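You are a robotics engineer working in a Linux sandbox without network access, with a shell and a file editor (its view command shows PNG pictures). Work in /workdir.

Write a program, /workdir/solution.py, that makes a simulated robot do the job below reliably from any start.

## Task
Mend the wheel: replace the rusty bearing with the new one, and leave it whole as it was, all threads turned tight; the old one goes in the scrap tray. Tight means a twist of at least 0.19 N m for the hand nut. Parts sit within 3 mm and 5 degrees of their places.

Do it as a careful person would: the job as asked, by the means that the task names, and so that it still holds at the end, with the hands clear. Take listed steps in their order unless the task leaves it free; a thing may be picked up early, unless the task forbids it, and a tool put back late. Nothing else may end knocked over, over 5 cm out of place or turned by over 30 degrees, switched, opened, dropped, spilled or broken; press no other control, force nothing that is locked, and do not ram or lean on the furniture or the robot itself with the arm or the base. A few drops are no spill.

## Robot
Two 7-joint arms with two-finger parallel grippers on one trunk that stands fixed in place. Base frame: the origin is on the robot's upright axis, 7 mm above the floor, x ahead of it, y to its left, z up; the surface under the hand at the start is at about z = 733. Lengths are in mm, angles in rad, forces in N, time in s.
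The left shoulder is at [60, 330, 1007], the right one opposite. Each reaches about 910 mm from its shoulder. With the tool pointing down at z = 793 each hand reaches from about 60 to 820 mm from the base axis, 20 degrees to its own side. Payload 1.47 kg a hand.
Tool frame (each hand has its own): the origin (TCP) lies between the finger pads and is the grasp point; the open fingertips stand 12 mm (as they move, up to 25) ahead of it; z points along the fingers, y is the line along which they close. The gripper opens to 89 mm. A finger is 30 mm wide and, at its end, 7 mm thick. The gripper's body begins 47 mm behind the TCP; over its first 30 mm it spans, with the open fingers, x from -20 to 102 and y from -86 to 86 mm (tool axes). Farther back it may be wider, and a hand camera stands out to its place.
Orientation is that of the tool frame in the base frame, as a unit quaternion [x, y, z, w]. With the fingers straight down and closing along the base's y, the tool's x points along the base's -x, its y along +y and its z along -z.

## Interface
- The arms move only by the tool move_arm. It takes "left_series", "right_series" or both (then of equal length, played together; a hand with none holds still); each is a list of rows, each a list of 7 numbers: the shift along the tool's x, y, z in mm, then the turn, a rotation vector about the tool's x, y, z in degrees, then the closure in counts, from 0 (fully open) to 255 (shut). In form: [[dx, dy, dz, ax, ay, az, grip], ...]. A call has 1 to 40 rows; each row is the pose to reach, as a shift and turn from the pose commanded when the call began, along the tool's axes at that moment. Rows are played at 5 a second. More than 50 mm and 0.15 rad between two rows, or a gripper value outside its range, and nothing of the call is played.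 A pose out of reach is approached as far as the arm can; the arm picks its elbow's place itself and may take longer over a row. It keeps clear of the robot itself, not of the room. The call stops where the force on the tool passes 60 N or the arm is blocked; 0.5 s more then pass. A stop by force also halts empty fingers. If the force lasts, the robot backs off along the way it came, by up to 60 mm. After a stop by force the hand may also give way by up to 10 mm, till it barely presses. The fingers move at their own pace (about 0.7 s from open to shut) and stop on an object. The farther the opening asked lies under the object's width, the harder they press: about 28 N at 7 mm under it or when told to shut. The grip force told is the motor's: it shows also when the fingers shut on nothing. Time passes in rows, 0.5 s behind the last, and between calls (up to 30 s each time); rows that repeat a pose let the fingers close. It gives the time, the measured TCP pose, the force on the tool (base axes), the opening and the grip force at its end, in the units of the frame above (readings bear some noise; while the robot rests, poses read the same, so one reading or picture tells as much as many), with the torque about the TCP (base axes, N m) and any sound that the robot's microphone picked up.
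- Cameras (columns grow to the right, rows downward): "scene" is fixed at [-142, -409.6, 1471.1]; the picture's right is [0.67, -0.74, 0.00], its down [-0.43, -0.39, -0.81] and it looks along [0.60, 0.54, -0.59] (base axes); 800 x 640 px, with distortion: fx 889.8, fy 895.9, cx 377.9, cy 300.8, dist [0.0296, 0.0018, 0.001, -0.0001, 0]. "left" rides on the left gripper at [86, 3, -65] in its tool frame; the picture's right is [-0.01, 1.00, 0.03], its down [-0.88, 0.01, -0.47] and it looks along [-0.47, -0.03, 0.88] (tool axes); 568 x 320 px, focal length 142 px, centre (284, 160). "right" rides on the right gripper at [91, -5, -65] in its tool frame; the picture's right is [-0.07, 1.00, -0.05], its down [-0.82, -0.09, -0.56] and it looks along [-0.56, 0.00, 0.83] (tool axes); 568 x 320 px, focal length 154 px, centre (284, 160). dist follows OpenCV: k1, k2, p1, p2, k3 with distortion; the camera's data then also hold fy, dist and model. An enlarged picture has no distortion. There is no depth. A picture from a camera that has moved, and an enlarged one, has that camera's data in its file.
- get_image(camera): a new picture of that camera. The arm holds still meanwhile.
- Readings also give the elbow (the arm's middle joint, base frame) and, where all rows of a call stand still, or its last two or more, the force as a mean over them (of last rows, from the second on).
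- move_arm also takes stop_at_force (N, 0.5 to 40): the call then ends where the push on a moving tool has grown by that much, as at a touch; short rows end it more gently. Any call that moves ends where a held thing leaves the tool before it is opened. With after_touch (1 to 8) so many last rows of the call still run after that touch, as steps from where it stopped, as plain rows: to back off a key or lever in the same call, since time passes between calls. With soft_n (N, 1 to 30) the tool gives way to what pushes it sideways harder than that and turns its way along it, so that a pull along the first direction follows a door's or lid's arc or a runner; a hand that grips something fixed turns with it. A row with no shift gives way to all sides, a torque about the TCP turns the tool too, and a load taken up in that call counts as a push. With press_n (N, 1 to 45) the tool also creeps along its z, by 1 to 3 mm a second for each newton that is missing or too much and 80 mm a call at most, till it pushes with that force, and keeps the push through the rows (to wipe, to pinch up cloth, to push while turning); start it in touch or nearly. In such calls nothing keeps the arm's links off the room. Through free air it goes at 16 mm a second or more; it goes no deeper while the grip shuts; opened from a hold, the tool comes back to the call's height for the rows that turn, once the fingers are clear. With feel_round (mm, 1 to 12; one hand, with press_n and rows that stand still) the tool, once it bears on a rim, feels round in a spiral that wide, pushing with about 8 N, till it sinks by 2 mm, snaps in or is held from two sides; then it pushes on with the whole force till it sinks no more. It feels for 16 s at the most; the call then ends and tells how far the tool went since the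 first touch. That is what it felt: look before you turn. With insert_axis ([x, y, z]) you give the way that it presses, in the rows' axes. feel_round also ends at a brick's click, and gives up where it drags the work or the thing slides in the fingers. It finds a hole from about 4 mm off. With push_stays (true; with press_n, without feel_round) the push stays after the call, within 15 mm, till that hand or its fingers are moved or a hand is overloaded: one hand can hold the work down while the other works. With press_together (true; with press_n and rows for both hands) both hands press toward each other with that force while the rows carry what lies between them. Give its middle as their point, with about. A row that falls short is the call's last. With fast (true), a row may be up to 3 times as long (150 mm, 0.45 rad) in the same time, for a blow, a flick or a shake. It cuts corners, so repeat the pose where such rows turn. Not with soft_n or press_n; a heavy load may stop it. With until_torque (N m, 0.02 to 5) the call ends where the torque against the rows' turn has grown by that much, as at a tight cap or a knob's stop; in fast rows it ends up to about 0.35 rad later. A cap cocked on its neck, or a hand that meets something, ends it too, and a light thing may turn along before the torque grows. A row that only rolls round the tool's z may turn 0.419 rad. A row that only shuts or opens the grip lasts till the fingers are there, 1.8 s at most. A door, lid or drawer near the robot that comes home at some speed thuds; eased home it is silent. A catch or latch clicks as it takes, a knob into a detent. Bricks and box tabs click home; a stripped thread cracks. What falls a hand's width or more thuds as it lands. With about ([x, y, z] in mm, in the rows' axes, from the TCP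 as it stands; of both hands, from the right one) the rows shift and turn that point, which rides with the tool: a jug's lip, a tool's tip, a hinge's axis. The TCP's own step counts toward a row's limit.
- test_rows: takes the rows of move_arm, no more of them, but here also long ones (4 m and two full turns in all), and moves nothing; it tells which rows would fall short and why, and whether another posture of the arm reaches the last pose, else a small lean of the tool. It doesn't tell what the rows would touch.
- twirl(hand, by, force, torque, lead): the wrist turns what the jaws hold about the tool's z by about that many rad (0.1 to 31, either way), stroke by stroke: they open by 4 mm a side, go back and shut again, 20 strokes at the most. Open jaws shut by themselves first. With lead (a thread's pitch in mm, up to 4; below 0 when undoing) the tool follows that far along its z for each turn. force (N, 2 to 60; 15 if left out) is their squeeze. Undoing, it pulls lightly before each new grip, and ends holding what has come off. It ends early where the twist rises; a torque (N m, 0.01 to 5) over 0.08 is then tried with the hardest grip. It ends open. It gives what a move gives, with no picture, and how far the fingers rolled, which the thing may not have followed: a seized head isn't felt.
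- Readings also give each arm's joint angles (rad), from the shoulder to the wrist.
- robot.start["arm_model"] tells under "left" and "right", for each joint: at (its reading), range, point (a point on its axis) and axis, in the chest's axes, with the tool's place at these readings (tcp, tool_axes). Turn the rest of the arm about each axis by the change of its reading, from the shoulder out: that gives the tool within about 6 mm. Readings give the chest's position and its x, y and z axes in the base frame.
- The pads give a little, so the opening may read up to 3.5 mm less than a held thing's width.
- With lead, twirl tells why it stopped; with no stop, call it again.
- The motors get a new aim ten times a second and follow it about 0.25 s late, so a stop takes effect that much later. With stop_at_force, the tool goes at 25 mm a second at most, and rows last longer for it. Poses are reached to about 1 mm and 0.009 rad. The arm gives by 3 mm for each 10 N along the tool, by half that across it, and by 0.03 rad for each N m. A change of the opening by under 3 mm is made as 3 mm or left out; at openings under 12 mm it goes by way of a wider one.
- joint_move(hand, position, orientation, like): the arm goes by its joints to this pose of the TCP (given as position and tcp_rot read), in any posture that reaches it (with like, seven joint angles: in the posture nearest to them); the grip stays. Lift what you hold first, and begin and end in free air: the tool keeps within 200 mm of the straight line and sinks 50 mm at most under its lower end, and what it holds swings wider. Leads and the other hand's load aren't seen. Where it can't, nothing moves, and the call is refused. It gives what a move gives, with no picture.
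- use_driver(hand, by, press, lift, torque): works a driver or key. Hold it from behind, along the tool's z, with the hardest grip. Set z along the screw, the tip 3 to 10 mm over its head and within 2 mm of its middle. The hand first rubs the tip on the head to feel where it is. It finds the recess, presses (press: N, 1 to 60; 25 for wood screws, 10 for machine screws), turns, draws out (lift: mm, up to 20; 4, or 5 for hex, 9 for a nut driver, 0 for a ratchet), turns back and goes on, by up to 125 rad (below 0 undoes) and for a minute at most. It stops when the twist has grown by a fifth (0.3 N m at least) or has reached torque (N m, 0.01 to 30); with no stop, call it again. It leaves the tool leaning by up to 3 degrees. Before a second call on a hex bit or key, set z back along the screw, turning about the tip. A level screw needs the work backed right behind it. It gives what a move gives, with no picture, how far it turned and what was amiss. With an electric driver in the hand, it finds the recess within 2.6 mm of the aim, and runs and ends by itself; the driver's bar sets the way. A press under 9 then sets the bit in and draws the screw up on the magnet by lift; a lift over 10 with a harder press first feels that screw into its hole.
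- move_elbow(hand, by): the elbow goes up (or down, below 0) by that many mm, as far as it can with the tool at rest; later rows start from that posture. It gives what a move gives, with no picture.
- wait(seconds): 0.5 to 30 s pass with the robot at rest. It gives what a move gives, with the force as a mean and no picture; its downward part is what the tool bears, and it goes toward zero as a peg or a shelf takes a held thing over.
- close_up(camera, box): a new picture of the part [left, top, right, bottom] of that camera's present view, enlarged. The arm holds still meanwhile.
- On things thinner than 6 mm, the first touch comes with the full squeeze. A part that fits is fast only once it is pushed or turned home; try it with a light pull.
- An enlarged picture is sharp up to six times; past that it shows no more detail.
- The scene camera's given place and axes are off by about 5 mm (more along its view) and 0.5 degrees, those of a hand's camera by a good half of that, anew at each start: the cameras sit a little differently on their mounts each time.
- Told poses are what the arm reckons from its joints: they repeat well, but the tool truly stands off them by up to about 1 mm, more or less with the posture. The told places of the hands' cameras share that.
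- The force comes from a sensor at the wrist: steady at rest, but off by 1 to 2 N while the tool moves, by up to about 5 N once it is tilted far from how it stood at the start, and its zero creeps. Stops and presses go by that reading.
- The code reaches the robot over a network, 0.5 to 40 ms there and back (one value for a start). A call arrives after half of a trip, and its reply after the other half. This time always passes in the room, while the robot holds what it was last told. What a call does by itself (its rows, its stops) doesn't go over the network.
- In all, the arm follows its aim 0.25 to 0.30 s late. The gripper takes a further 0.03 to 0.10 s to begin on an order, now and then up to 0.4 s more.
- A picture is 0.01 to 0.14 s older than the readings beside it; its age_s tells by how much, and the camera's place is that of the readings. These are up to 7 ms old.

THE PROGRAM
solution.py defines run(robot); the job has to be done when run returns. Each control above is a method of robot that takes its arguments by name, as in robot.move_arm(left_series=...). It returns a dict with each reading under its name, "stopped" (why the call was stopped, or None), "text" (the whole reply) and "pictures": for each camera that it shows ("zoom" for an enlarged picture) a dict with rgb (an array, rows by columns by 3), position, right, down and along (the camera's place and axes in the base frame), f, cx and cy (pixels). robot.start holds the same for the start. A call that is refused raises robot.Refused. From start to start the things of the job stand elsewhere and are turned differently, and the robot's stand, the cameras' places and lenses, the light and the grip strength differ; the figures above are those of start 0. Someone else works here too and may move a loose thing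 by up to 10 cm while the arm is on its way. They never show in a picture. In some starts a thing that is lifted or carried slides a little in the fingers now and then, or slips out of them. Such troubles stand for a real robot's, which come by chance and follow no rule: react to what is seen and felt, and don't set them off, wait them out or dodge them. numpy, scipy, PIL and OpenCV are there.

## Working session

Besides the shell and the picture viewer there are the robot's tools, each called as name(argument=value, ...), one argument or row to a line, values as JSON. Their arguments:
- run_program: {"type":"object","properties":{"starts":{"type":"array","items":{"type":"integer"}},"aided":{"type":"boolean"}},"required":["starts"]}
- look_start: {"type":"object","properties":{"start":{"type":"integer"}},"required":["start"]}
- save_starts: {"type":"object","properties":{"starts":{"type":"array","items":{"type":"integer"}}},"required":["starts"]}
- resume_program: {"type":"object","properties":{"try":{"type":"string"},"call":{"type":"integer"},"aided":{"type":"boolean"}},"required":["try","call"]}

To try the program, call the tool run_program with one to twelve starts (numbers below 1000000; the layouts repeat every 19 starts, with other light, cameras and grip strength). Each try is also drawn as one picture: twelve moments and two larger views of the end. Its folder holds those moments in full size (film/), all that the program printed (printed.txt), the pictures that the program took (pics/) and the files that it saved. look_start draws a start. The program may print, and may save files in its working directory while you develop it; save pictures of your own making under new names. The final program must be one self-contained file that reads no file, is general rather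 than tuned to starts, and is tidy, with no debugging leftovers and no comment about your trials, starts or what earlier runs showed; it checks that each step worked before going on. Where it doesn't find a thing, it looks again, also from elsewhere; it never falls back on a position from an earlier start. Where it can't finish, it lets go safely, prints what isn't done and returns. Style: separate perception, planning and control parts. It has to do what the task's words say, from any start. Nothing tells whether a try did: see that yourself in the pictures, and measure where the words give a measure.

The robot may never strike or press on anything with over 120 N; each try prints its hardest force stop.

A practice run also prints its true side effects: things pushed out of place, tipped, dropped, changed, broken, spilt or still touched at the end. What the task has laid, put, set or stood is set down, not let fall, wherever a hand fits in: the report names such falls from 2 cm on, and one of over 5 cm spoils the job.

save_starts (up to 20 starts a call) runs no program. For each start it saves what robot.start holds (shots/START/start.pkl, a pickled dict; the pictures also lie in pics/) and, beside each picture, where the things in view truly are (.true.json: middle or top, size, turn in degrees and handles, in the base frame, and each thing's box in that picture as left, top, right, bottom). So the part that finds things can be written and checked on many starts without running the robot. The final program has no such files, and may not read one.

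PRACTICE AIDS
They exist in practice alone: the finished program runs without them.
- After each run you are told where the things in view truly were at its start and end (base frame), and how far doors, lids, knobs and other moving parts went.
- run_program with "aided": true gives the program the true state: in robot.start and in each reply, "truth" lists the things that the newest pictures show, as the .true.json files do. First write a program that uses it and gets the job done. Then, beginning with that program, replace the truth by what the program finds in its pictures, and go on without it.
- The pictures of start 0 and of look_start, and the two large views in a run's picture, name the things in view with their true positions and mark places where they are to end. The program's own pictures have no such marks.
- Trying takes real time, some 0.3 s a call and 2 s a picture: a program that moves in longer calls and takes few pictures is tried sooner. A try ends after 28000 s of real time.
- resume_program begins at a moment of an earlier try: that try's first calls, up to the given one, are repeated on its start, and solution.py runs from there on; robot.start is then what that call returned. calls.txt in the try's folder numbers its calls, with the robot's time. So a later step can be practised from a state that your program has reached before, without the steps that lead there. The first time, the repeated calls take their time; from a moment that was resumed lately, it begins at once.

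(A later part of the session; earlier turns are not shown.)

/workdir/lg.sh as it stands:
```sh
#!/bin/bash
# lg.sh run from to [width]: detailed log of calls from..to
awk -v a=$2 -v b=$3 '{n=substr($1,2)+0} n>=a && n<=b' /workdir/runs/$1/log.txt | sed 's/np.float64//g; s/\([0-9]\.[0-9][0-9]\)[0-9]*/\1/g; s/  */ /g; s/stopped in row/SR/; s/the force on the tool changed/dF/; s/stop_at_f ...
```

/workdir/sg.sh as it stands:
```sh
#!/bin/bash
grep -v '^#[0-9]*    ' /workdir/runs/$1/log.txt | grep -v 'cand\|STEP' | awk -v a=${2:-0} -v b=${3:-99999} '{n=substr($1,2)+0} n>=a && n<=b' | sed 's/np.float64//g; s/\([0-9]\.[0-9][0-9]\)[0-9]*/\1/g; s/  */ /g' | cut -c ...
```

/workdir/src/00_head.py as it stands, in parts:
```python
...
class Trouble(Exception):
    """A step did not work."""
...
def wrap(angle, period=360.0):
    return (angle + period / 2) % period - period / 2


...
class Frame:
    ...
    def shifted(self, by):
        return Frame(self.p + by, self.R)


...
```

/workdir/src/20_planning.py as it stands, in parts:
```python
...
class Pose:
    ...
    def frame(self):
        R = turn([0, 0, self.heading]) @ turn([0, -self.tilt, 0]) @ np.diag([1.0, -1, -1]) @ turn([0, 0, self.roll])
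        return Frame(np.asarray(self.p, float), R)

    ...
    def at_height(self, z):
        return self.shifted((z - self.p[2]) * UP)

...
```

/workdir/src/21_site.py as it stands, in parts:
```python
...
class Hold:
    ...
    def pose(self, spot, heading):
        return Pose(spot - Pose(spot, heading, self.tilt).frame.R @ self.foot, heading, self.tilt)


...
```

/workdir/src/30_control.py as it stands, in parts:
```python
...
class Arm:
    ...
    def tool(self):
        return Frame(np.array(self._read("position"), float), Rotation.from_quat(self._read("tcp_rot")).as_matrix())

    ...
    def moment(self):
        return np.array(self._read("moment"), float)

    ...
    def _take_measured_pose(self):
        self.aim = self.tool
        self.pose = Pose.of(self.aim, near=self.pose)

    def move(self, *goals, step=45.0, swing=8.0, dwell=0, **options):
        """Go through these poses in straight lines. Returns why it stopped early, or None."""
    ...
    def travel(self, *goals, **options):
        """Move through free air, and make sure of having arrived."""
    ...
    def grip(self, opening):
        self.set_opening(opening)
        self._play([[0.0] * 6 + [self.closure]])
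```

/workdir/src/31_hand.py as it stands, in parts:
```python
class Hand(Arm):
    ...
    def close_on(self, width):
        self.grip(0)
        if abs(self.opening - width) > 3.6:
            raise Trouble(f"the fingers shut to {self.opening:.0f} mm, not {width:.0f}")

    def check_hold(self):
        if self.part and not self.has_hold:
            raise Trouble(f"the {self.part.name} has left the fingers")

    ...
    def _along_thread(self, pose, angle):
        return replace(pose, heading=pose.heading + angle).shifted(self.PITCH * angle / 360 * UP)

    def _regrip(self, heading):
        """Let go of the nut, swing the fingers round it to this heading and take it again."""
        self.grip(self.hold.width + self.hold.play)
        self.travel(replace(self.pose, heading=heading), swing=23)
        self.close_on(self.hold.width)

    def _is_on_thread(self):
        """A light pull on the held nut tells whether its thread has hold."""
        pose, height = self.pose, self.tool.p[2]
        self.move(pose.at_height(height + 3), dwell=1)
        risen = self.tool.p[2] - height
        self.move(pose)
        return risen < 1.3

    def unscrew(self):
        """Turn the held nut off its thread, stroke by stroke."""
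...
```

```bash
cd /workdir && cat src/30_control.py src/31_hand.py
```

```text
# ======================================================================================
# Control
# ======================================================================================

class Link:
    """The robot, with its latest readings."""

    def __init__(self, robot):
        self.robot, self.readings = robot, robot.start

    def call(self, name, **arguments):
        reply = getattr(self.robot, name)(**arguments)
        if "left_position" in reply:
            self.readings = reply
        return reply


class Camera:
    def __init__(self, link, name, arm=None):
        self.link, self.name, self.arm = link, name, arm
        self.mount = upright(0, 0, 0)

    def _view(self, picture):
        return View(picture, self.mount, self.arm and (self.arm.tool, self.arm.opening))

    def look(self):
        return self._view(self.link.call("get_image", camera=self.name)["pictures"][self.name])

    def close_up(self, point, radius, wide=None):
        """An enlarged picture of a ball of that radius; the plain one if it is out of view."""
        wide = wide or self.look()
        if not wide.frames(wide.project(point)):
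            return wide
        pixels = wide.project(point + radius * unit(lattice(np.eye(3), 1, 1)))
        low, high = np.maximum(pixels.min(axis=0), 0), np.minimum(pixels.max(axis=0), wide.size)
        half = np.maximum(high - low, wide.size[1] / 6) / 2
        middle = np.clip((low + high) / 2, half, wide.size - half)
        box = [int(round(v)) for v in (*(middle - half), *(middle + half))]
        return self._view(self.link.call("close_up", camera=self.name, box=box)["pictures"]["zoom"])

    def finger_views(self):
        wide = self.look()
        return [self.close_up(self.arm.tool.outer([0, y, -2]), 22, wide) for y in (-46, 46)]


class Arm:
    """One arm. It keeps track of the pose last commanded, from which the robot counts its rows."""
    SHUT = 255.0

    def __init__(self, link, name):
        self.link, self.name = link, name
        self.side = 1 if name == "left" else -1
        self.reach = Reach(link.robot.start, name)
        self.camera = Camera(link, name, self)
        self.aim = self.tool
        self.pose = self.reach.unwound(Pose.of(self.aim))
        self.closure = 0.0

    def _read(self, key):
        return self.link.readings[f"{self.name}_{key}"]

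    @property
    def tool(self):
        return Frame(np.array(self._read("position"), float), Rotation.from_quat(self._read("tcp_rot")).as_matrix())

    @property
    def opening(self):
        return float(self._read("opening"))

    @property
    def force(self):
        return np.array(self.link.readings.get(f"{self.name}_mean force", self._read("ft_force")), float)

    @property
    def moment(self):
        return np.array(self._read("moment"), float)

    def _rows(self, poses):
        relative = [self.aim.inverse() @ pose.frame for pose in poses]
        return [[float(v) for v in (*frame.p, *Rotation.from_matrix(frame.R).as_rotvec(degrees=True), self.closure)]
                for frame in relative]

    def _play(self, rows, **options):
        return self.link.call("move_arm", **{f"{self.name}_series": rows}, **options)["stopped"]

    def _take_measured_pose(self):
        self.aim = self.tool
        self.pose = Pose.of(self.aim, near=self.pose)

    def move(self, *goals, step=45.0, swing=8.0, dwell=0, **options):
        """Go through these poses in straight lines. Returns why it stopped early, or None."""
        poses = []
        for goal in goals:
            poses += (poses[-1] if poses else self.pose).steps_to(goal, step, swing)
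        poses += poses[-1:] * dwell
        while poses:
            count = next((i for i, pose in enumerate(poses[:40]) if self.pose.angle_to(pose) > 165), 40)
            batch, poses = poses[:count], poses[count:]
            stopped = self._play(self._rows(batch), **options)
            if stopped:
                self.pose = min(batch, key=lambda pose: np.linalg.norm(pose.frame.R - self.tool.R))
                self._take_measured_pose()
                return stopped
            self.aim, self.pose = batch[-1].frame, batch[-1]
        return None

    def travel(self, *goals, **options):
        """Move through free air, and make sure of having arrived."""
        stopped = self.move(*goals, **options)
        miss = self.tool.p - self.aim.p
        if stopped or np.linalg.norm(miss) > 6:
            self._take_measured_pose()
            raise Trouble(f"the {self.name} arm did not get there: {stopped}")
        lean = Rotation.from_matrix(self.tool.R @ self.aim.R.T).as_rotvec(degrees=True)
        self.aim = Frame(self.aim.p + 0.4 * miss, turn(0.4 * lean) @ self.aim.R)

    def set_opening(self, opening):
        """The opening that the fingers take with the next move."""
        self.closure = float(np.clip(self.SHUT * (1 - opening / FULL_OPENING), 0, self.SHUT))

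    def grip(self, opening):
        self.set_opening(opening)
        self._play([[0.0] * 6 + [self.closure]])


class Hand(Arm):
    """An arm's dealings with a part: taking, setting down, pressing home and screwing."""
    PITCH = 1.75
    STROKE = 270.0
    TIGHT = 0.42

    def __init__(self, link, name):
        super().__init__(link, name)
        self.part = self.hold = self.carried = None

    @property
    def shell(self):
        """Outer points of the gripper and of what it holds, in the tool's frame."""
        points = [gripper_points(self.opening), [(0, 0, tip_reach(self.opening))]]
        if self.part:
            hull = self.part.seen.shape.hull
            points += [self.carried.outer(hull[::len(hull) // 100] * self.part.seen.scale), [self.hold.foot]]
        return np.vstack(points)

    @property
    def middle_heading(self):
        """The heading at which the wrist, pointing down, could turn equally far both ways."""
        return self.pose.heading - self.side * np.degrees(self._read("joint angles")[6])

    @property
    def has_hold(self):
        return abs(self.opening - self.hold.width) < 4

    def touch_down(self, pose, force=3.0, doubt=4.0):
        """Go down, slowly once within doubt of a pose, till the hand bears. Returns how far over the pose that is."""
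        near = pose.shifted(doubt * UP)
        touched = self.pose.p[2] > near.p[2] + 1 and self.move(near, stop_at_force=force)
        if not (touched or self.move(pose.shifted(-(doubt + force) * UP), step=1.6, stop_at_force=force)):
            raise Trouble("there is nothing to bear on")
        self.check_hold()
        return float(self.tool.p[2] - pose.p[2])

    def feel_in(self):
        """Feel round with a light push till the held part sinks."""
        self._play([[0.0] * 6 + [self.closure]], press_n=10, feel_round=5, insert_axis=[float(v) for v in -self.aim.R[2]])
        self._take_measured_pose()
        self.check_hold()

    def close_on(self, width):
        self.grip(0)
        if abs(self.opening - width) > 3.6:
            raise Trouble(f"the fingers shut to {self.opening:.0f} mm, not {width:.0f}")

    def check_hold(self):
        if self.part and not self.has_hold:
            raise Trouble(f"the {self.part.name} has left the fingers")

    def note_hold(self, part, hold):
        self.part, self.hold = part, replace(hold, width=self.opening)
        self.carried = self.tool.inverse() @ part.seen.frame
        self.carried = self.carried.shifted(-self.tool.inner(part.seen.middle) * [0, 1, 0])

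    def take(self, part, hold, pose, from_bench=False):
        """Bring the fingers round a part and shut them. from_bench has them feel for the bench first."""
        if from_bench:
            sweep = (tip_reach(hold.width) - tip_reach(hold.width + hold.play)) * np.cos(np.radians(hold.tilt))
            rise = self.touch_down(pose.shifted(-(sweep + 0.4) * UP))
            blocked = rise > 2.5
            self.move(pose.shifted(rise * UP))
        else:
            near = pose.shifted(5 * unit(self.pose.p - pose.p))
            blocked = self.move(near, stop_at_force=5) or self.move(pose, step=2.0, stop_at_force=5)
            blocked = blocked and np.linalg.norm(self.tool.p - pose.p) > 2.5
        if blocked:
            raise Trouble(f"a finger met something beside the {part.name}")
        self.close_on(hold.width)
        self.note_hold(part, replace(hold, foot=self.tool.inner(pose.frame.outer(hold.foot)) * [1, 0, 1]))

    def lift(self, by, step=10.0):
        self.travel(self.pose.shifted(by * UP), step=step)
        self.check_hold()

    def forget_part(self):
        self.part.seen = replace(self.part.seen, frame=self.tool @ self.carried)
        self.part = self.hold = self.carried = None

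    def let_go(self):
        self.grip(self.hold.width + self.hold.play)
        self.forget_part()

    def _along_thread(self, pose, angle):
        return replace(pose, heading=pose.heading + angle).shifted(self.PITCH * angle / 360 * UP)

    def _regrip(self, heading):
        """Let go of the nut, swing the fingers round it to this heading and take it again."""
        self.grip(self.hold.width + self.hold.play)
        self.travel(replace(self.pose, heading=heading), swing=23)
        self.close_on(self.hold.width)

    def _is_on_thread(self):
        """A light pull on the held nut tells whether its thread has hold."""
        pose, height = self.pose, self.tool.p[2]
        self.move(pose.at_height(height + 3), dwell=1)
        risen = self.tool.p[2] - height
        self.move(pose)
        return risen < 1.3

    def unscrew(self):
        """Turn the held nut off its thread, stroke by stroke."""
        heading = self.pose.heading
        for _ in range(14):
            self.travel(self._along_thread(self.pose, self.STROKE), swing=23)
            if not self._is_on_thread():
                return
            self._regrip(heading)
        raise Trouble("the nut does not come off")

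    def screw_on(self, home):
        """Turn the held nut, which bears on its thread, down to the pose home and tighten it."""
        heading, caught = self.pose.heading, False
        for stroke in range(14):
            start = replace(home, heading=heading).at_height(self.tool.p[2] - 1.0)
            end = self._along_thread(start, -self.STROKE)
            if self.move(start, end, swing=23 if end.p[2] > home.p[2] - 0.2 else 7, until_torque=0.13):
                self.check_hold()
                if self.tool.p[2] > home.p[2] + 2.5:
                    raise Trouble("the nut binds short of its seat")
                if self._tighten(heading - self.STROKE - 20):
                    return
                heading += wrap(self.pose.heading - heading, 45)
            elif not caught:
                caught = self._is_on_thread()
                if not caught and stroke >= 2:
                    raise Trouble("the nut does not find its thread")
            self._regrip(heading)
        raise Trouble("the nut does not come tight")

    def _tighten(self, last_heading):
        """Turn on in small steps. Returns whether the twist came up to the mark."""
        for _ in range(50):
            if self.pose.heading < last_heading:
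                break
            self.move(self._along_thread(self.pose, -1.2))
            if self.moment[2] > self.TIGHT:
                dbg("tight", self.moment[2])
                return True
        return False
```

```bash
cd /workdir && cat src/40_job.py
```

```text
# ======================================================================================
# The job
# ======================================================================================

class Crew:
    """Both hands at the bench: getting about, and finding out where things are."""
    SURE = 0.5
    LOOKOUTS = ((-130, 200, 300), (-20, 215, 270), (-220, 150, 240))

    def __init__(self, robot):
        self.link = Link(robot)
        self.hands = [Hand(self.link, name) for name in ("left", "right")]
        self.site = self.worker = None
        self.surveys = 0
        self.missing = []

    def other(self, hand):
        return self.hands[hand is self.hands[0]]

    @staticmethod
    def spare(hand, spot):
        return hand.reach.spare(Pose(spot + 130 * UP, 0)) - 8

    def hand_for(self, spot, preferred):
        return preferred if self.spare(preferred, spot) > 0 else max(self.hands, key=lambda hand: self.spare(hand, spot))

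    def rest_pose(self, hand):
        spot = np.array([300.0, hand.side * 480, self.site.bench.z + 310])
        return Pose(spot, hand.reach.outward(spot))

    def rest(self, hand):
        pose = self.rest_pose(hand)
        if np.linalg.norm(hand.pose.p - pose.p) > 10:
            hand.travel(*self.site.route(hand.pose, pose, hand.shell))

    def go(self, hand, goal):
        """Bring a hand to a pose, with the other one out of the way."""
        self.rest(self.other(hand))
        hand.travel(*self.site.route(hand.pose, goal, hand.shell), step=30 if hand.part else 45)
        hand.check_hold()

    def look_out(self, foot, offset):
        """Put both hands where their cameras overlook the bench, and return what they see."""
        for hand in sorted(self.hands, key=lambda hand: hand.side * hand.pose.p[1]):
            spot = foot + np.multiply(offset, [1, hand.side, 1])
            pose = Pose(spot, hand.reach.outward(spot), 40)
            hand.set_opening(FULL_OPENING)
            if self.site:
                while Obstacles(self.site).gap(pose.frame.outer(hand.shell)) < 25:
                    pose = pose.shifted(-10 * self.site.bench.sides[-1][0])
                hand.travel(*self.site.route(hand.pose, pose, hand.shell))
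            else:
                hand.travel(pose)
        return [hand.camera.look() for hand in self.hands]

    def survey(self):
        """Find the wheel, the bench and the tray."""
        cameras = [hand.camera for hand in self.hands]
        views = [camera.look() for camera in (*cameras, Camera(self.link, "scene"))]
        foot = spot_wheel(views)
        self.surveys += 1
        views = self.look_out(foot, self.LOOKOUTS[0 if self.surveys % 2 else 2]) + views
        for camera, *own in zip(cameras, views, views[2:]):
            camera.mount = mount_from_fingers(camera.finger_views())
            for view in own:
                view.frame = view.told @ camera.mount
        close = [camera.close_up(foot + 90 * UP, 100, view) for camera, view in zip(cameras, views)]
        guesses = [Sighting(WHOLE_STACK, upright(*foot), scale) for scale in (0.9, 0.95, 1.0)]
        stack = scan(close, guesses, lattice(np.eye(3), 30, 3), 1.6)[0]
        stack = refine(close, stack, np.eye(3), resize=True, reaches=(4, 2.5, 1.5, 1.2))
        dbg("far", stack.frame.p, stack.scale, stack.score)
        if stack.score < 0.4:
            raise Trouble("the wheel is not to be seen")
        self.site = Site(Bench(views, stack.frame.p), stack)
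        self.worker = max(self.hands, key=lambda hand: self.spare(hand, foot))
        self.map_bench(views)

    def map_bench(self, views):
        site, cells = self.site, self.site.bench.cells[::2, ::2]
        covered = site.bench.covered(views, site.girth)[::2, ::2]
        likely = (ndimage.uniform_filter(covered * 1.0, 22) > 0.2) & (flat_distance(cells, site.stack.frame.p) > 90)
        tray = spot_tray(views, cells[likely] + TRAY_HEIGHT * UP)
        if not site.tray or scan(views, [site.tray], lattice(FLAT, 6, 2), 2.2)[0].score < 0.6 * tray.score:
            site.tray = tray
        for part in list(site.loose):
            if covered[flat_distance(cells, part.foot) < part.radius].mean() < 0.3:
                self.note_missing(part)
        site.keep_clutter(cells[covered])
        dbg("map", site.tray.frame.p, site.tray.scale, site.tray.score, [(round(bearing_of(n)), d) for n, d in site.bench.sides])

    def gauge(self):
        """Feel the bench's height, then fit the stack and the working camera to each other from three sides."""
        site, hand = self.site, self.worker
        pose = site.best_pose(hand.reach, Hold.by_tips("feel", 30, 0), site.free_spot(40, [hand.reach]))
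        hand.set_opening(30)
        self.go(hand, pose.shifted(58 * UP))
        rise = hand.touch_down(pose, doubt=8)
        dbg("bench", site.bench.z, rise)
        if rise > 8:
            site.clutter = np.vstack([site.clutter, pose.at_height(site.bench.z).p])
            raise Trouble("something lies where the bench seemed bare")
        views = []
        for swing in (-110, 110, 0):
            self.hover_over_axle(swing)
            views.append(hand.camera.close_up(site.on_axle(100), 70))
        stack = refine(views, site.stack, np.eye(3), resize=True, reaches=(3, 1.8))
        stack = replace(stack, frame=upright(*stack.frame.p[:2], site.bench.z + rise))
        hand.camera.mount, site.stack = mount_from_stack(hand.camera.finger_views(), views, stack, hand.camera.mount)
        dbg("stack", site.stack.frame.p, site.stack.scale, site.stack.score)
        site.bench.foot[2] += rise
        site.tray = replace(site.tray, frame=site.tray.frame.shifted(rise * UP))
        for part in site.loose:
            part.seen = replace(part.seen, frame=part.seen.frame.shifted(rise * UP))

    def hover_over_axle(self, swing=0.0):
        spot = self.site.on_axle(0) + 185 * UP
        self.worker.set_opening(FULL_OPENING)
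        self.go(self.worker, Pose(spot, self.worker.reach.outward(spot) + swing))

    def note_missing(self, part):
        if part in self.site.loose:
            self.site.loose.remove(part)
        self.missing.append(part)

    def passes_for(self, part, found, view):
        """Whether a find has the part's colour and is not some other part."""
        others = [*self.site.loose, *self.site.mounted.values()]
        warm = found.shape in (CAP, SPACER) or part.name == "rusty bearing"
        return ((found.warmth(view) > RUSTY) == warm and found.middle[2] > self.site.bench.z - 2 and not any(
            other is not part and other.seen.shape is found.shape and np.linalg.norm(other.seen.middle - found.middle) < 12
            for other in others))

    def search(self, part):
        """Look for a part from one lookout after the other, until it is found."""
        site, shape, best = self.site, part.seen.shape, None
        for offset in self.LOOKOUTS:
            wides = self.look_out(site.bench.foot, offset)
            if len(site.mounted) < len(SEATS) or offset is not self.LOOKOUTS[0]:
                self.map_bench(wides)
            places = sorted(site.hiding_places(), key=lambda place: flat_distance(place, part.seen.middle))
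            patches = [place for place in places if place[2] < site.bench.z + 13.5]
            for standing, place in [(True, place) for place in patches[::-1]] + [(False, place) for place in places]:
                views = [hand.camera.close_up(place, shape.radius + 32, wide)
                         for hand, wide in zip(self.hands, wides) if wide.sees(place)]
                if standing:
                    spot = np.array([*place[:2], site.bench.z])
                    finds = [(find_standing([view], shape, site.scale, spot, 30), view) for view in views]
                else:
                    finds = [(find_fallen(views, shape, site.scale, place, 24), view) for view in views[1:]]
                for found, view in finds:
                    dbg("  cand", standing, place, found.middle, found.axis, round(found.score, 2), round(found.warmth(view), 2))
                    if found.score > (best.score if best else 0.3) and self.passes_for(part, found, view):
                        best = found
                if best and best.score > (0.72 if standing else 0.6):
                    break
            if best and best.score > self.SURE:
                break
        if not best:
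            raise Trouble(f"the {part.name} is not to be seen")
        dbg("found", part.name, best.middle, best.axis, best.score)
        part.seen, part.missed = best, []
        self.missing.remove(part)
        site.loose.append(part)
        site.keep_clutter(site.clutter)

    def look_at_seat(self, name):
        """See the topmost part on the axle from above. Returns its fit and the view."""
        site, part = self.site, self.site.mounted[name]
        self.hover_over_axle()
        seated = site.seated(SEATS[name])
        view = self.worker.camera.close_up(seated.middle + 4 * UP, seated.shape.radius + 16)
        found = find_on_axle(view, site.stack, name, tuple(site.mounted)[:-1])
        dbg("seat", name, found.frame.p - site.stack.frame.p, round(found.score, 2), "warmth", round(found.warmth(view), 2))
        if found.score < 0.45:
            self.note_missing(site.mounted.pop(name))
            raise Trouble(f"the {part.name} is not on the axle")
        part.seen = replace(seated, frame=seated.frame.shifted(found.frame.p - site.stack.frame.p))
        part.seen = part.seen.turned(bearing_of(found.frame.R[:, 0]) * UP)
        return found, view

    def look_at_standing(self, hand, part, hold):
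        """Hover over a part on the bench and see just where it stands. Returns whether it stands as expected."""
        site, flipped = self.site, part.flipped
        spot = np.array([*part.foot[:2], site.bench.z])
        pose = site.best_pose(hand.reach, hold, spot, part=part)
        hand.set_opening(hold.width + 30)
        self.go(hand, pose.at_height(spot[2] + max(part.height + 50, 82)))
        view = hand.camera.close_up(spot + part.height / 2 * UP, part.radius + 20)
        found = find_standing([view], part.seen.shape, site.scale, spot, 16)
        dbg("standing", part.name, found.middle, found.middle - part.seen.middle, found.axis[2], round(found.score, 2), "warmth", round(found.warmth(view), 2))
        if found.score < 0.55:
            self.note_missing(part)
            raise Trouble(f"the {part.name} is not where it was")
        part.seen = found
        return part.flipped == flipped

    def look_at_fallen(self, hand, part):
        """See from several sides just how a part lies."""
        site, middle, views = self.site, part.seen.middle, []
        hand.set_opening(FULL_OPENING)
        for pose in site.viewpoints(hand.reach, part):
            self.go(hand, pose)
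            views.append(hand.camera.close_up(middle, part.seen.shape.radius + 22))
        found = find_fallen(views, part.seen.shape, site.scale, middle, 15)
        dbg("fallen", part.name, found.middle, found.middle - middle, found.axis, round(found.score, 2), len(views))
        if found.score < 0.4:
            self.note_missing(part)
            raise Trouble(f"the {part.name} is not where it seemed to be")
        part.seen = found

    def look_at_tray(self, hand):
        """Make sure of the tray's place, from a pose that has it in front of the fingers."""
        site = self.site
        heading = hand.reach.outward(site.tray.frame.p)
        spot = site.tray.frame.p + turn(heading * UP) @ [-95, 0, 165]
        self.go(hand, Pose(spot, heading, hand.hold.tilt if hand.part else 20))
        view = hand.camera.look()
        places = site.tray.frame.p + lattice(FLAT, 120, 4)
        tray = spot_tray([view], places[flat_distance(places, site.stack.frame.p) > 90])
        dbg("tray", tray.frame.p, tray.frame.p - site.tray.frame.p, tray.scale, tray.score)
        if tray.score < 0.4:
            raise Trouble("the tray is not to be seen")
        site.tray = refine([view], tray, FLAT, [UP], resize=True, reaches=(4, 2))
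        site.keep_clutter(site.clutter)
        return view


class Job(Crew):
    """The repair, as a series of steps that each start from what is known by then."""
    SETBACKS = 25

    def __init__(self, robot):
        super().__init__(robot)
        self.new = self.rusty = None
        self.wanted = {}
        self.scrapped = False
        self.fast = 0

    # ---- on the bench ----

    def pick_up(self, hand, part, use):
        site = self.site
        hold = site.hold_for(use, on_bench=True)
        if not self.look_at_standing(hand, part, hold):
            return
        headings = bearing_of(part.seen.frame.R[:, 0]) + np.arange(22.5, 360, 45) if use == "nut" else None
        pose = site.best_pose(hand.reach, hold, part.foot, headings, part)
        hand.set_opening(hold.width + hold.play)
        hand.travel(pose.at_height(hand.pose.p[2]), pose.at_height(part.foot[2] + max(part.height, 20) + 34), step=20)
        part.missed.append(pose)
        hand.take(part, hold, pose, from_bench=GRIPS[use][1] < 2)
        part.missed.clear()
        site.loose.remove(part)
        hand.lift(30)

    def rescue(self, hand, part):
        """Pick up a part that has fallen."""
        site = self.site
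        self.look_at_fallen(hand, part)
        if site.stands_free(part):
            return
        pose, hold = Rescue(site, hand.reach, part).best()
        dbg("rescue", pose, hold)
        before = pose.shifted(-30 * pose.frame.R[:, 2])
        hand.set_opening(hold.width + hold.play)
        self.go(hand, before)
        part.missed.append(pose)
        hand.take(part, hold, pose)
        part.missed.clear()
        site.loose.remove(part)
        clear = before if flat_distance(part.foot, site.stack.frame.p) > 12 else pose.at_height(site.bench.z + 200)
        hand.travel(pose.shifted(4 * UP), clear, step=8)

    def set_down(self, hand, spot):
        part, pose = hand.part, self.site.best_pose(hand.reach, hand.hold, spot)
        self.go(hand, pose.shifted(40 * UP))
        rise = hand.touch_down(pose)
        dbg("set down", part.name, spot, pose.heading, "rise", rise)
        if rise > 10:
            self.site.clutter = np.vstack([self.site.clutter, spot])
            raise Trouble(f"the {part.name} met something on its way down")
        hand.let_go()
        hand.lift(50, step=15)
        lean = np.cross(part.seen.axis * np.sign(part.seen.axis[2]), UP)
        if np.linalg.norm(lean) < 0.6:
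            part.seen = part.seen.turned(unit(lean) * np.degrees(np.arcsin(np.linalg.norm(lean))))
        part.seen = replace(part.seen, frame=part.seen.frame.shifted(spot - part.foot))
        self.site.loose.append(part)

    def park(self, hand, for_hands=()):
        site, reserved = self.site, []
        if "wheel" in site.mounted and self.rusty is None:
            reserved = [(*site.free_spot(site.girth, [self.worker.reach]), site.girth)]
        reaches = [each.reach for each in (hand, self.worker, *for_hands)]
        self.set_down(hand, site.free_spot(hand.part.seen.shape.radius * site.scale, reaches, reserved))

    def scrap(self, hand):
        if self.hand_for(self.site.tray_floor, hand) is hand:
            self.look_at_tray(hand)
        if self.hand_for(self.site.tray_floor, hand) is hand:
            self.set_down(hand, self.site.tray_floor)
            self.scrapped = True
        else:
            self.park(hand, self.hands)

    def turn_over(self, giver):
        """Pass a part from hand to hand, which leaves it the other way up."""
        site, taker, part = self.site, self.other(giver), giver.part
        place, across = np.array([400.0, 0, site.bench.z + 260]), np.array([0.0, giver.side, 0])
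        self.go(giver, Pose(place + 60 * across, -90 * giver.side))
        giver.travel(Pose(place + 25 * across, -90 * giver.side, 90, 45))
        if part.seen.shape is CAP:
            hold = Hold.by_tips("cap", giver.hold.width, 9.5 * site.scale)
        else:
            hold = site.hold_for("bearing's body" if part.flipped else "upper bearing", on_bench=False)
        facing = Pose(place, -90 * taker.side, 90, 45)
        middle = facing.frame.R @ (hold.foot - [0, 0, part.height / 2])
        offered = replace(part.seen, frame=giver.tool @ giver.carried)
        pose = replace(facing, p=offered.middle - middle)
        taker.set_opening(FULL_OPENING)
        taker.travel(pose.shifted(-120 * across), pose.shifted(-30 * across))
        giver.check_hold()
        view = taker.camera.close_up(offered.middle, 35)
        found = refine([view], scan([view], [offered], lattice(np.eye(3), 5, 1), 0.7)[0], np.eye(3))
        dbg("offered", (found.middle - offered.middle) @ taker.tool.R, found.score)
        taker.set_opening(hold.width + hold.play)
        if taker.move(pose, stop_at_force=8):
            raise Trouble("the hands met")
        taker.close_on(hold.width)
        giver.let_go()
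        taker.note_hold(part, hold)
        self.part_hands()

    def part_hands(self):
        """Draw back the hands that face each other, and let their fingers point down again."""
        for hand in sorted(self.hands, key=lambda hand: hand.part is not None):
            if hand.pose.tilt > 65 or hand.pose.roll:
                back = hand.pose.shifted([0, (10 if hand.part else 100) * hand.side, 0])
                hand.travel(back, step=20)
                hand.travel(Pose(back.p, hand.reach.outward(back.p)) if hand.part else self.rest_pose(hand))
            if hand.part:
                hand.part.seen = replace(hand.part.seen, frame=hand.tool @ hand.carried)

    # ---- at the axle ----

    def take_from_seat(self, name, swing=0.0):
        """Grip the topmost part on the axle, with the wrist swung about that far round; the nut by its flats."""
        site, hand, part = self.site, self.worker, self.site.mounted[name]
        heading = hand.reach.outward(part.foot) + swing
        if name == "nut":
            heading = hand.middle_heading + swing
            heading += wrap(bearing_of(part.seen.frame.R[:, 0]) + 22.5 - heading, 45)
        hold = site.hold_for(name, on_bench=False)
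        pose = hold.pose(part.foot, heading)
        hand.set_opening(hold.width + hold.play)
        hand.travel(pose.at_height(hand.pose.p[2]), pose.at_height(part.foot[2] + part.height + 34), step=20)
        hand.take(part, hold, pose)

    def lift_off(self, name):
        site, hand = self.site, self.worker
        way = site.on_axle(AXLE.height)[2] + 8 - hand.tool.outer(hand.hold.foot)[2]
        hand.lift(way, step=3 if name == "cap" else 8)
        del site.mounted[name]

    def take_off(self, name):
        hand, part = self.worker, self.site.mounted[name]
        found, view = self.look_at_seat(name)
        if name == "lower bearing" or name == "upper bearing" and found.warmth(view) > RUSTY:
            self.rusty, self.wanted[name], part.name = part, self.new, "rusty bearing"
        self.take_from_seat(name, -hand.STROKE / 2 * (name == "nut"))
        if name == "nut":
            hand.unscrew()
        self.lift_off(name)

    def has_slid(self, hand):
        """Whether the held part is no longer as it was gripped."""
        guess = replace(hand.part.seen, frame=hand.tool @ hand.carried)
        kept, slid = find_in_hand(hand.camera.close_up(guess.middle, guess.shape.radius + 12), guess)
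        shift, lean = (slid.middle - guess.middle) @ hand.tool.R, np.degrees(np.arccos(min(slid.axis @ guess.axis, 1)))
        dbg("held", hand.part.name, round(kept.score, 2), round(slid.score, 2), shift, round(lean, 1))
        return slid.score > kept.score + 0.15 and (flat_distance(slid.middle, guess.middle) > 2.5 or lean > 5)

    def put_on(self, name):
        """Lower the held part along the axle until it bears."""
        site, hand, seat = self.site, self.worker, SEATS[name]
        over = site.on_axle(AXLE.height) + 8 * UP
        self.go(hand, hand.hold.pose(over, hand.reach.outward(over)))
        if name == "nut":
            hand.travel(hand.hold.pose(over, hand.middle_heading + hand.STROKE / 2))
        hand.hold = replace(hand.hold, use="again")
        if self.has_slid(hand):
            raise Trouble(f"the {hand.part.name} has slid in the fingers")
        site.mounted[name] = hand.part
        first_touch = hand.hold.pose(site.on_axle(seat.foot + (9 if name == "nut" else 0)), hand.pose.heading)
        for _ in range(3):
            rise = hand.touch_down(hand.pose.at_height(first_touch.p[2]), force=5)
            dbg("put on", name, rise)
            if rise < 4:
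                return self.drive_home(name)
            hand.feel_in()
        self.lift_off(name)
        raise Trouble(f"the {hand.part.name} does not go down to its seat")

    def drive_home(self, name):
        site, hand = self.site, self.worker
        home = hand.hold.pose(site.on_axle(SEATS[name].foot), hand.pose.heading)
        if name == "nut":
            hand.screw_on(home)
        elif name not in ("washer", "spacer"):
            rise = hand.touch_down(hand.pose, force=30)
            dbg("pressed", hand.tool.p[2] - home.p[2])
        hand.let_go()
        hand.lift(site.bench.z + 185 - hand.pose.p[2], step=15)
        self.driven = name

    def centre_washer(self):
        """Shut the fingers on the washer from two sides, about the axle."""
        site, hand = self.site, self.worker
        for swing in (90, 0):
            site.mounted["washer"].seen = site.seated(SEATS["washer"])
            self.take_from_seat("washer", swing)
            hand.let_go()
            hand.lift(12)

    def press_from_above(self, name):
        """Press a push fit home with the fingertips."""
        hand, part = self.worker, self.site.mounted[name]
        width = {"cap": 0, "wheel": 38}.get(name, 27) * self.site.scale
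        pose = Hold.by_tips("press", width, part.height, GRIPS[name][2]).pose(part.foot, hand.pose.heading)
        hand.set_opening(width)
        hand.travel(pose.at_height(max(hand.pose.p[2], pose.p[2] + 8)), pose.shifted(8 * UP), step=20, dwell=3)
        hand.touch_down(pose, force=5)
        hand.touch_down(hand.pose, force=40, doubt=8)
        hand.lift(10)

    def make_fast(self, name):
        """Check the topmost part, and see to it if it does not sit as it should."""
        site, hand = self.site, self.worker
        off = self.look_at_seat(name)[0].frame.p - site.stack.frame.p
        self.tries += 1
        if name == "nut":
            if self.driven != name:
                self.take_from_seat(name, hand.STROKE / 2)
                return self.drive_home(name)
        elif name == "washer":
            if np.linalg.norm(off) > 1.2 and self.tries < 3:
                return self.centre_washer()
        elif off[2] > 5:
            self.take_from_seat(name)
            return self.lift_off(name)
        elif (off[2] > 1.2 or self.driven != name) and self.tries < 3 and name != "spacer":
            self.driven = name
            return self.press_from_above(name)
        self.fast, self.tries = len(site.mounted), 0

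    # ---- the order of work ----

    def fetch(self, part, name):
        """Take up a part from the bench with a grip that suits what comes next; name is its seat, if any."""
        by_top = "cap's rim" if part.seen.shape is CAP else "upper bearing" if part.flipped else "bearing's body"
        if name is None:
            self.pick_up(self.hand_for(part.foot, self.hand_for(self.site.tray_floor, self.worker)), part, by_top)
        elif part.flipped != SEATS[name].flipped:
            self.pick_up(self.hand_for(part.foot, self.other(self.worker)), part, by_top)
        else:
            self.pick_up(self.hand_for(part.foot, self.worker), part, name)

    def deliver(self, hand, name):
        """Bring the held part to where it belongs now; name is the seat that is to be filled next."""
        part, use = hand.part, hand.hold.use
        if use == "rescue":
            self.park(hand)
        elif part is self.rusty:
            self.scrap(hand)
        elif not self.scrapped or part is not self.wanted.get(name):
            self.park(hand)
        elif part.flipped != SEATS[name].flipped:
            self.turn_over(hand)
        elif hand is self.worker and use == name:
            self.put_on(name)
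        else:
            self.park(hand)

    def step(self):
        """Do the next thing that is to be done. Returns whether there was one."""
        site = self.site
        if site is None:
            self.survey()
            self.new = Part("new bearing", self.site.seated(SEATS["lower bearing"]))
            self.missing.append(self.new)
            return True
        top, empty = ([None] + list(SEATS) + [None])[len(site.mounted):][:2]
        holder = next((hand for hand in self.hands if hand.part), None)
        strays = [part for part in site.loose if not (site.stands_free(part) or part is self.rusty and self.scrapped)]
        if holder:
            self.deliver(holder, empty)
        elif self.missing:
            self.search(self.missing[0])
        elif not self.wanted:
            self.gauge()
            self.wanted = dict(site.mounted)
        elif strays:
            self.rescue(self.hand_for(strays[0].foot, self.worker), strays[0])
        elif self.rusty is None or self.rusty in site.mounted.values():
            self.fast, self.driven, self.tries = len(site.mounted) - 1, None, 0
            self.take_off(top)
        elif not self.scrapped:
            self.fetch(self.rusty, None)
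        elif self.fast < len(site.mounted):
            self.make_fast(top)
        elif empty:
            self.fetch(self.wanted[empty], empty)
        else:
            return False
        return True

    def recover(self):
        """After a setback: note what has been lost, and get the hands into free air."""
        self.link.call("wait", seconds=1.5)
        for hand in self.hands if self.site else ():
            part = hand.part
            on_axle = part in self.site.mounted.values()
            if part and (on_axle or not hand.has_hold):
                hand.let_go()
                if not on_axle:
                    self.note_missing(part)
            elif not part and hand.closure == hand.SHUT:
                hand.grip(hand.opening + 10)
            if hand.pose.p[2] < self.site.bench.z + 185:
                hand.move(hand.pose.shifted(-30 * hand.pose.frame.R[:, 2] if self.aside(hand) else 30 * UP), stop_at_force=15)
        self.part_hands()

    def aside(self, hand):
        return flat_distance(hand.pose.p, self.site.stack.frame.p) > 15

    def work(self):
        setbacks = 0
        while setbacks < self.SETBACKS:
            try:
                if setbacks:
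                    self.recover()
                while self.step():
                    pass
                break
            except Trouble as trouble:
                print(f"Setback: {trouble}"[:90])
                dbg("TROUBLE", trouble)
                setbacks += 1
        for hand in self.hands:
            self.rest(hand)


def run(robot):
    Job(robot).work()
```

```bash
cd /workdir && ls runs | tail -12; ./sg.sh $(ls runs | grep '^013' | grep '8$' | head -1) | tail -12
```

```text
011_start5
012_start0
013_start1
013_start13
013_start2
013_start3
013_start4
013_start6
013_start8
013_start9
014_start1
015_start1
#223 put on nut 8.86 [-0.3 0.1 0.1]
#227 risen 0.0
#439 tight 0.49
#444 seat nut -0.22 0.79 warmth 0.06
#447 loose cap [380.75 -20.93 746.43] [-0.44 0.19 0. ] 0.99 0.98 warmth 1.86
#447 pick cap -147.57 16.46
#452 held cap [-0.27 0.21 0.33] -0.0 0.88
#456 held cap [-0.3 0.3 0.55] -0.0 0.66
#458 put on cap 1.39 [-0.1 -0.2 0.5]
#460 pressed 1.39 [1.2 0. 0.5]
#465 seat cap 1.58 0.9 warmth 1.74
#466 real 720.80 cpu 18.09
```

```bash
cd /workdir && ./lg.sh 013_start8 223 440 130 | grep -v "o=5[0-9]" | awk 'NR<=26 || NR%14==0' | cut -c1-150
```

```text
#223 move_ l t=314.0 p=[500.4 9. 887.2] h=104.4 tl=-0.1 F=[-0.3,0.1,0.1] Mz=0.02 o=35.4 q=[0.3 1. 2.2] {'saf': 5} ['SR 4 (left han
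#223 put on nut 8.86 [-0.3 0.1 0.1]
#224 move_ l t=316.1 p=[500.8 8.8 886.3] h=-53.3 tl=-0.1 F=[-1.8,2.7,2.3] Mz=0.04 o=35.4 q=[ 0.1 1. -0.4] {'until_torque': 0.13} 
#225 move_ l t=317.8 p=[500.7 8.7 885.8] h=-165.6 tl=-0.1 F=[-2.1,2.7,1.7] Mz=0.04 o=35.4 q=[-0. 1. -2.3] {'until_torque': 0.13} 
#226 move_ l t=318.8 p=[500.7 8.7 885.8] h=-165.7 tl=-0.1 F=[0.0,2.1,-6.6] Mz=0.04 o=35.4 q=[-0. 1. -2.3] 
#227 move_ l t=319.6 p=[500.7 8.7 885.8] h=-165.7 tl=-0.1 F=[-3.2,4.6,-0.3] Mz=0.04 o=35.4 q=[-0. 1. -2.3] 
#227 risen 0.0
#228 move_ l t=321.4 p=[500.8 8.6 886. ] h=-165.9 tl=-0.1 F=[-0.4,-0.1,0.1] Mz=0.0 o=49.6 q=[-0. 1. -2.3] 
#229 move_ l t=323.6 p=[500.8 8. 884.4] h=-8.1 tl=-0.2 F=[-0.6,0.2,0.3] Mz=0.0 o=49.6 q=[0.1 1. 0.4] 
#230 move_ l t=325.2 p=[500.2 7.8 885.2] h=104.4 tl=0.0 F=[-0.4,0.1,0.2] Mz=0.0 o=49.6 q=[0.3 1. 2.3] 
#231 move_ l t=326.7 p=[501. 8.2 885.4] h=104.2 tl=0.1 F=[0.2,-0.1,0.1] Mz=-0.04 o=35.4 q=[0.3 1. 2.2] 
#232 move_ l t=329.3 p=[500.2 9.5 884.6] h=-53.4 tl=-0.1 F=[-5.5,5.5,4.0] Mz=0.04 o=35.4 q=[ 0.1 1. -0.4] {'until_torque': 0.13} 
#233 move_ l t=330.9 p=[501.3 9.1 884. ] h=-165.9 tl=0.0 F=[0.6,1.8,1.7] Mz=0.0 o=35.4 q=[-0. 1. -2.3] {'until_torque': 0.13} 
#234 move_ l t=331.9 p=[500.6 7.9 883.3] h=-165.9 tl=0.0 F=[-0.5,-0.5,-0.1] Mz=0.0 o=49.6 q=[-0. 0.9 -2.3] 
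#235 move_ l t=333.9 p=[501.1 7.8 883.5] h=-8.4 tl=-0.2 F=[-0.3,-0.4,-0.3] Mz=0.01 o=49.6 q=[0.1 1. 0.4] 
#236 move_ l t=335.6 p=[500.8 7.4 883.7] h=104.1 tl=-0.1 F=[-0.4,-0.4,-0.1] Mz=0.0 o=49.6 q=[0.3 1. 2.2] 
#237 move_ l t=336.8 p=[501. 7.6 883.7] h=104.1 tl=-0.1 F=[0.1,-0.4,0.0] Mz=0.0 o=35.4 q=[0.3 1. 2.2] 
#238 move_ l t=339.0 p=[499.6 9.9 882.7] h=-53.5 tl=-0.2 F=[-4.8,3.7,4.0] Mz=0.04 o=35.4 q=[ 0.1 1. -0.4] {'until_torque': 0.13} 
#239 move_ l t=340.6 p=[502. 9.1 882.3] h=-165.6 tl=-0.1 F=[1.4,1.6,1.9] Mz=0.04 o=35.4 q=[-0. 0.9 -2.3] {'until_torque': 0.13} 
#240 move_ l t=342.0 p=[501.1 8.1 881.3] h=-165.6 tl=-0.1 F=[-0.6,-0.1,0.0] Mz=0.01 o=49.6 q=[-0. 0.9 -2.3] 
#241 move_ l t=343.9 p=[500.8 7.6 881.4] h=-8.1 tl=0.1 F=[-0.4,-0.6,-0.1] Mz=0.01 o=49.6 q=[0.1 1. 0.4] 
#242 move_ l t=345.5 p=[500.9 8.6 880.8] h=104.4 tl=-0.1 F=[-0.4,-0.2,0.2] Mz=0.01 o=49.6 q=[0.3 1. 2.2] 
#243 move_ l t=346.7 p=[500.8 8.1 881. ] h=104.3 tl=-0.2 F=[-0.2,0.1,0.0] Mz=0.0 o=35.4 q=[0.3 1. 2.2] 
#244 move_ l t=349.3 p=[500.4 9.6 880.2] h=-53.5 tl=-0.1 F=[-3.2,3.8,3.2] Mz=0.04 o=35.4 q=[ 0.1 0.9 -0.4] {'until_torque': 0.13} 
#245 move_ l t=350.8 p=[501.4 8.9 879.8] h=-166.2 tl=-0.1 F=[0.9,2.4,1.7] Mz=0.03 o=35.4 q=[-0. 0.9 -2.2] {'until_torque': 0.13} 
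#246 move_ l t=351.8 p=[500.4 7.7 878.6] h=-165.6 tl=-0.1 F=[-0.3,0.2,-0.1] Mz=0.01 o=49.6 q=[-0. 0.9 -2.2] 
#248 move_ l t=355.6 p=[500.8 8.1 878.3] h=104.3 tl=0.2 F=[-0.5,-0.2,-0.2] Mz=0.01 o=49.6 q=[0.3 1. 2.2] 
#262 move_ l t=391.7 p=[499.8 8.5 874.5] h=30.1 tl=-0.1 F=[-0.1,-0.8,-0.3] Mz=-0.03 o=35.4 q=[0.2 0.9 1. ] {'until_torque': 0.13} 
#276 move_ l t=402.5 p=[499.7 8.8 874.5] h=13.7 tl=0.0 F=[-0.3,0.1,-0.1] Mz=0.04 o=35.4 q=[0.1 0.9 0.8] 
#290 move_ l t=413.4 p=[499.7 9. 874.5] h=-3.1 tl=-0.1 F=[-1.6,2.7,0.7] Mz=0.05 o=35.4 q=[0.1 0.9 0.5] 
#304 move_ l t=424.3 p=[499.9 8.9 874.5] h=-20.0 tl=-0.1 F=[-1.8,3.7,0.6] Mz=0.06 o=35.4 q=[0.1 0.9 0.2] 
#318 move_ l t=437.4 p=[500.8 8.2 874.8] h=101.1 tl=-0.3 F=[-0.4,-0.2,-0.2] Mz=0.05 o=35.4 q=[0.2 0.9 2.2] 
#332 move_ l t=448.3 p=[500.6 8.2 874.7] h=84.5 tl=-0.2 F=[-0.6,0.0,-0.2] Mz=0.06 o=35.4 q=[0.2 0.9 2. ] 
#346 move_ l t=459.1 p=[500.6 8.3 874.7] h=67.6 tl=-0.3 F=[-0.5,0.2,0.1] Mz=0.05 o=35.4 q=[0.2 0.9 1.7] 
#360 move_ l t=470.0 p=[500.5 8.3 874.6] h=50.9 tl=-0.3 F=[-0.6,0.1,-0.2] Mz=0.05 o=35.4 q=[0.2 0.9 1.4] 
#374 move_ l t=482.0 p=[500.7 8.4 875.1] h=81.9 tl=-0.2 F=[-0.3,0.1,0.1] Mz=0.04 o=35.4 q=[0.2 0.9 1.9] 
#388 move_ l t=492.9 p=[500.6 8.4 875. ] h=64.7 tl=-0.2 F=[-0.6,-0.1,-0.2] Mz=0.05 o=35.4 q=[0.2 0.9 1.6] 
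#402 move_ l t=503.7 p=[500.6 8.5 874.9] h=48.4 tl=-0.2 F=[-0.2,0.0,-0.4] Mz=0.04 o=35.4 q=[0.2 0.9 1.4] 
#416 move_ l t=514.6 p=[500.5 8.5 874.8] h=31.3 tl=-0.2 F=[-0.7,0.0,-0.3] Mz=0.09 o=35.4 q=[0.1 0.9 1.1] 
#430 move_ l t=526.4 p=[500.7 8.6 875. ] h=60.8 tl=-0.3 F=[-0.4,-0.6,-0.5] Mz=0.27 o=35.4 q=[0.2 0.9 1.6] 
```

```bash
cd /workdir && python - <<'E'
import re
def sub(f,a,b,n=1):
    s=open(f).read(); assert s.count(a)>=1,(f,a); open(f,'w').write(s.replace(a,b) if n==0 else s.replace(a,b,n))
f='src/30_control.py'
sub(f,'''    """The robot, with its latest readings."""

    def __init__(self, robot):
        self.robot, self.readings = robot, robot.start

    def call(self, name, **arguments):
        reply = getattr(self.robot, name)(**arguments)
        if "left_position" in reply:
            self.readings = reply
        return reply
''','''    """The robot, with its latest readings and the number of snaps that it has heard."""

    def __init__(self, robot):
        self.robot, self.readings = robot, robot.start
        self.snaps = 0

    def call(self, name, **arguments):
        try:
            reply = getattr(self.robot, name)(**arguments)
        except self.robot.Refused as refusal:
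            raise Trouble(f"{name} was refused: {refusal}") from refusal
        if "left_position" in reply:
            self.readings = reply
        self.snaps += any("heard" in line and "snap" in line for line in reply["text"].splitlines())
        return reply
''')
sub(f,'''        self.closure = 0.0

    def _read''','''        self.closure = 0.0
        self.first_posture = [float(angle) for angle in self._read("joint angles")]
        self.hampered = False

    def _read''')
sub(f,'''            self._take_measured_pose()
            raise Trouble(f"the {self.name} arm did not get there: {stopped}")''','''            self._take_measured_pose()
            self.hampered = "left the tool" not in str(stopped)
            raise Trouble(f"the {self.name} arm did not get there: {stopped}")''')
sub(f,'''    def set_opening(self, opening):''','''    def unwind(self, pose):
        """Go to a pose in free air by the joints, into a posture like the first one."""
        self.hampered = False
        self.link.call("joint_move", hand=self.name, position=[float(v) for v in pose.p], like=self.first_posture,
                       orientation=[float(v) for v in Rotation.from_matrix(pose.frame.R).as_quat()])
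        self.pose = pose
        self._take_measured_pose()

    def set_opening(self, opening):''')
f='src/31_hand.py'
s=open(f).read()
i=s.index('    def _regrip(self, heading):'); j=s.index('    def _is_on_thread')
s=s[:i]+'''    def _regrip(self, pose):
        """Let go of the nut, swing the fingers round it to this pose and take it again."""
        self.grip(self.hold.width + self.hold.play)
        self.travel(pose, swing=23)
        self.close_on(self.hold.width)

'''+s[j:]
i=s.index('    def unscrew(self):')
s=s[:i]+'''    def unscrew(self):
        """Turn the held nut off its thread, stroke by stroke."""
        heading = self.pose.heading
        for _ in range(14):
            self.travel(self._along_thread(self.pose, self.STROKE), swing=23)
            if not self._is_on_thread():
                return
            self._regrip(replace(self.pose, heading=heading))
        raise Trouble("the nut does not come off")

    def screw_on(self, home):
        """Turn the held nut, which bears on its thread, down to the pose home and tighten it."""
        lowest = home.p[2] + 0.6
        start, caught = home.at_height(max(self.tool.p[2] - 1.0, lowest)), False
        for stroke in range(16):
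            end = self._along_thread(start, -self.STROKE)
            if self.move(start, end, swing=23 if end.p[2] > home.p[2] else 8, until_torque=0.15):
                self.check_hold()
                if self._tighten(end.heading - 20):
                    return
            elif not caught:
                caught = self._is_on_thread()
                if not caught and stroke >= 2:
                    raise Trouble("the nut does not find its thread")
            start = replace(home, heading=home.heading + wrap(self.pose.heading - home.heading, 45))
            start = start.at_height(max(self.pose.p[2] if caught else self.tool.p[2], lowest))
            self._regrip(start)
            start = start if caught else start.shifted(-UP)
        raise Trouble("the nut does not come tight")

    def _tighten(self, last_heading):
        """Turn on in ever smaller steps. Returns whether the twist came up to the mark."""
        while self.pose.heading > last_heading:
            self.move(self._along_thread(self.pose, -np.clip(30 * (0.3 - self.moment[2]), 1.2, 6)))
            self.check_hold()
            if self.moment[2] > self.TIGHT:
                dbg("tight", self.moment[2])
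                return True
        return False


'''
open(f,'w').write(s)
E
./lg.sh 011_start5 0 9999 200 | grep -B14 -A2 'tight' | cut -c1-120
```

```text
(no output)
```

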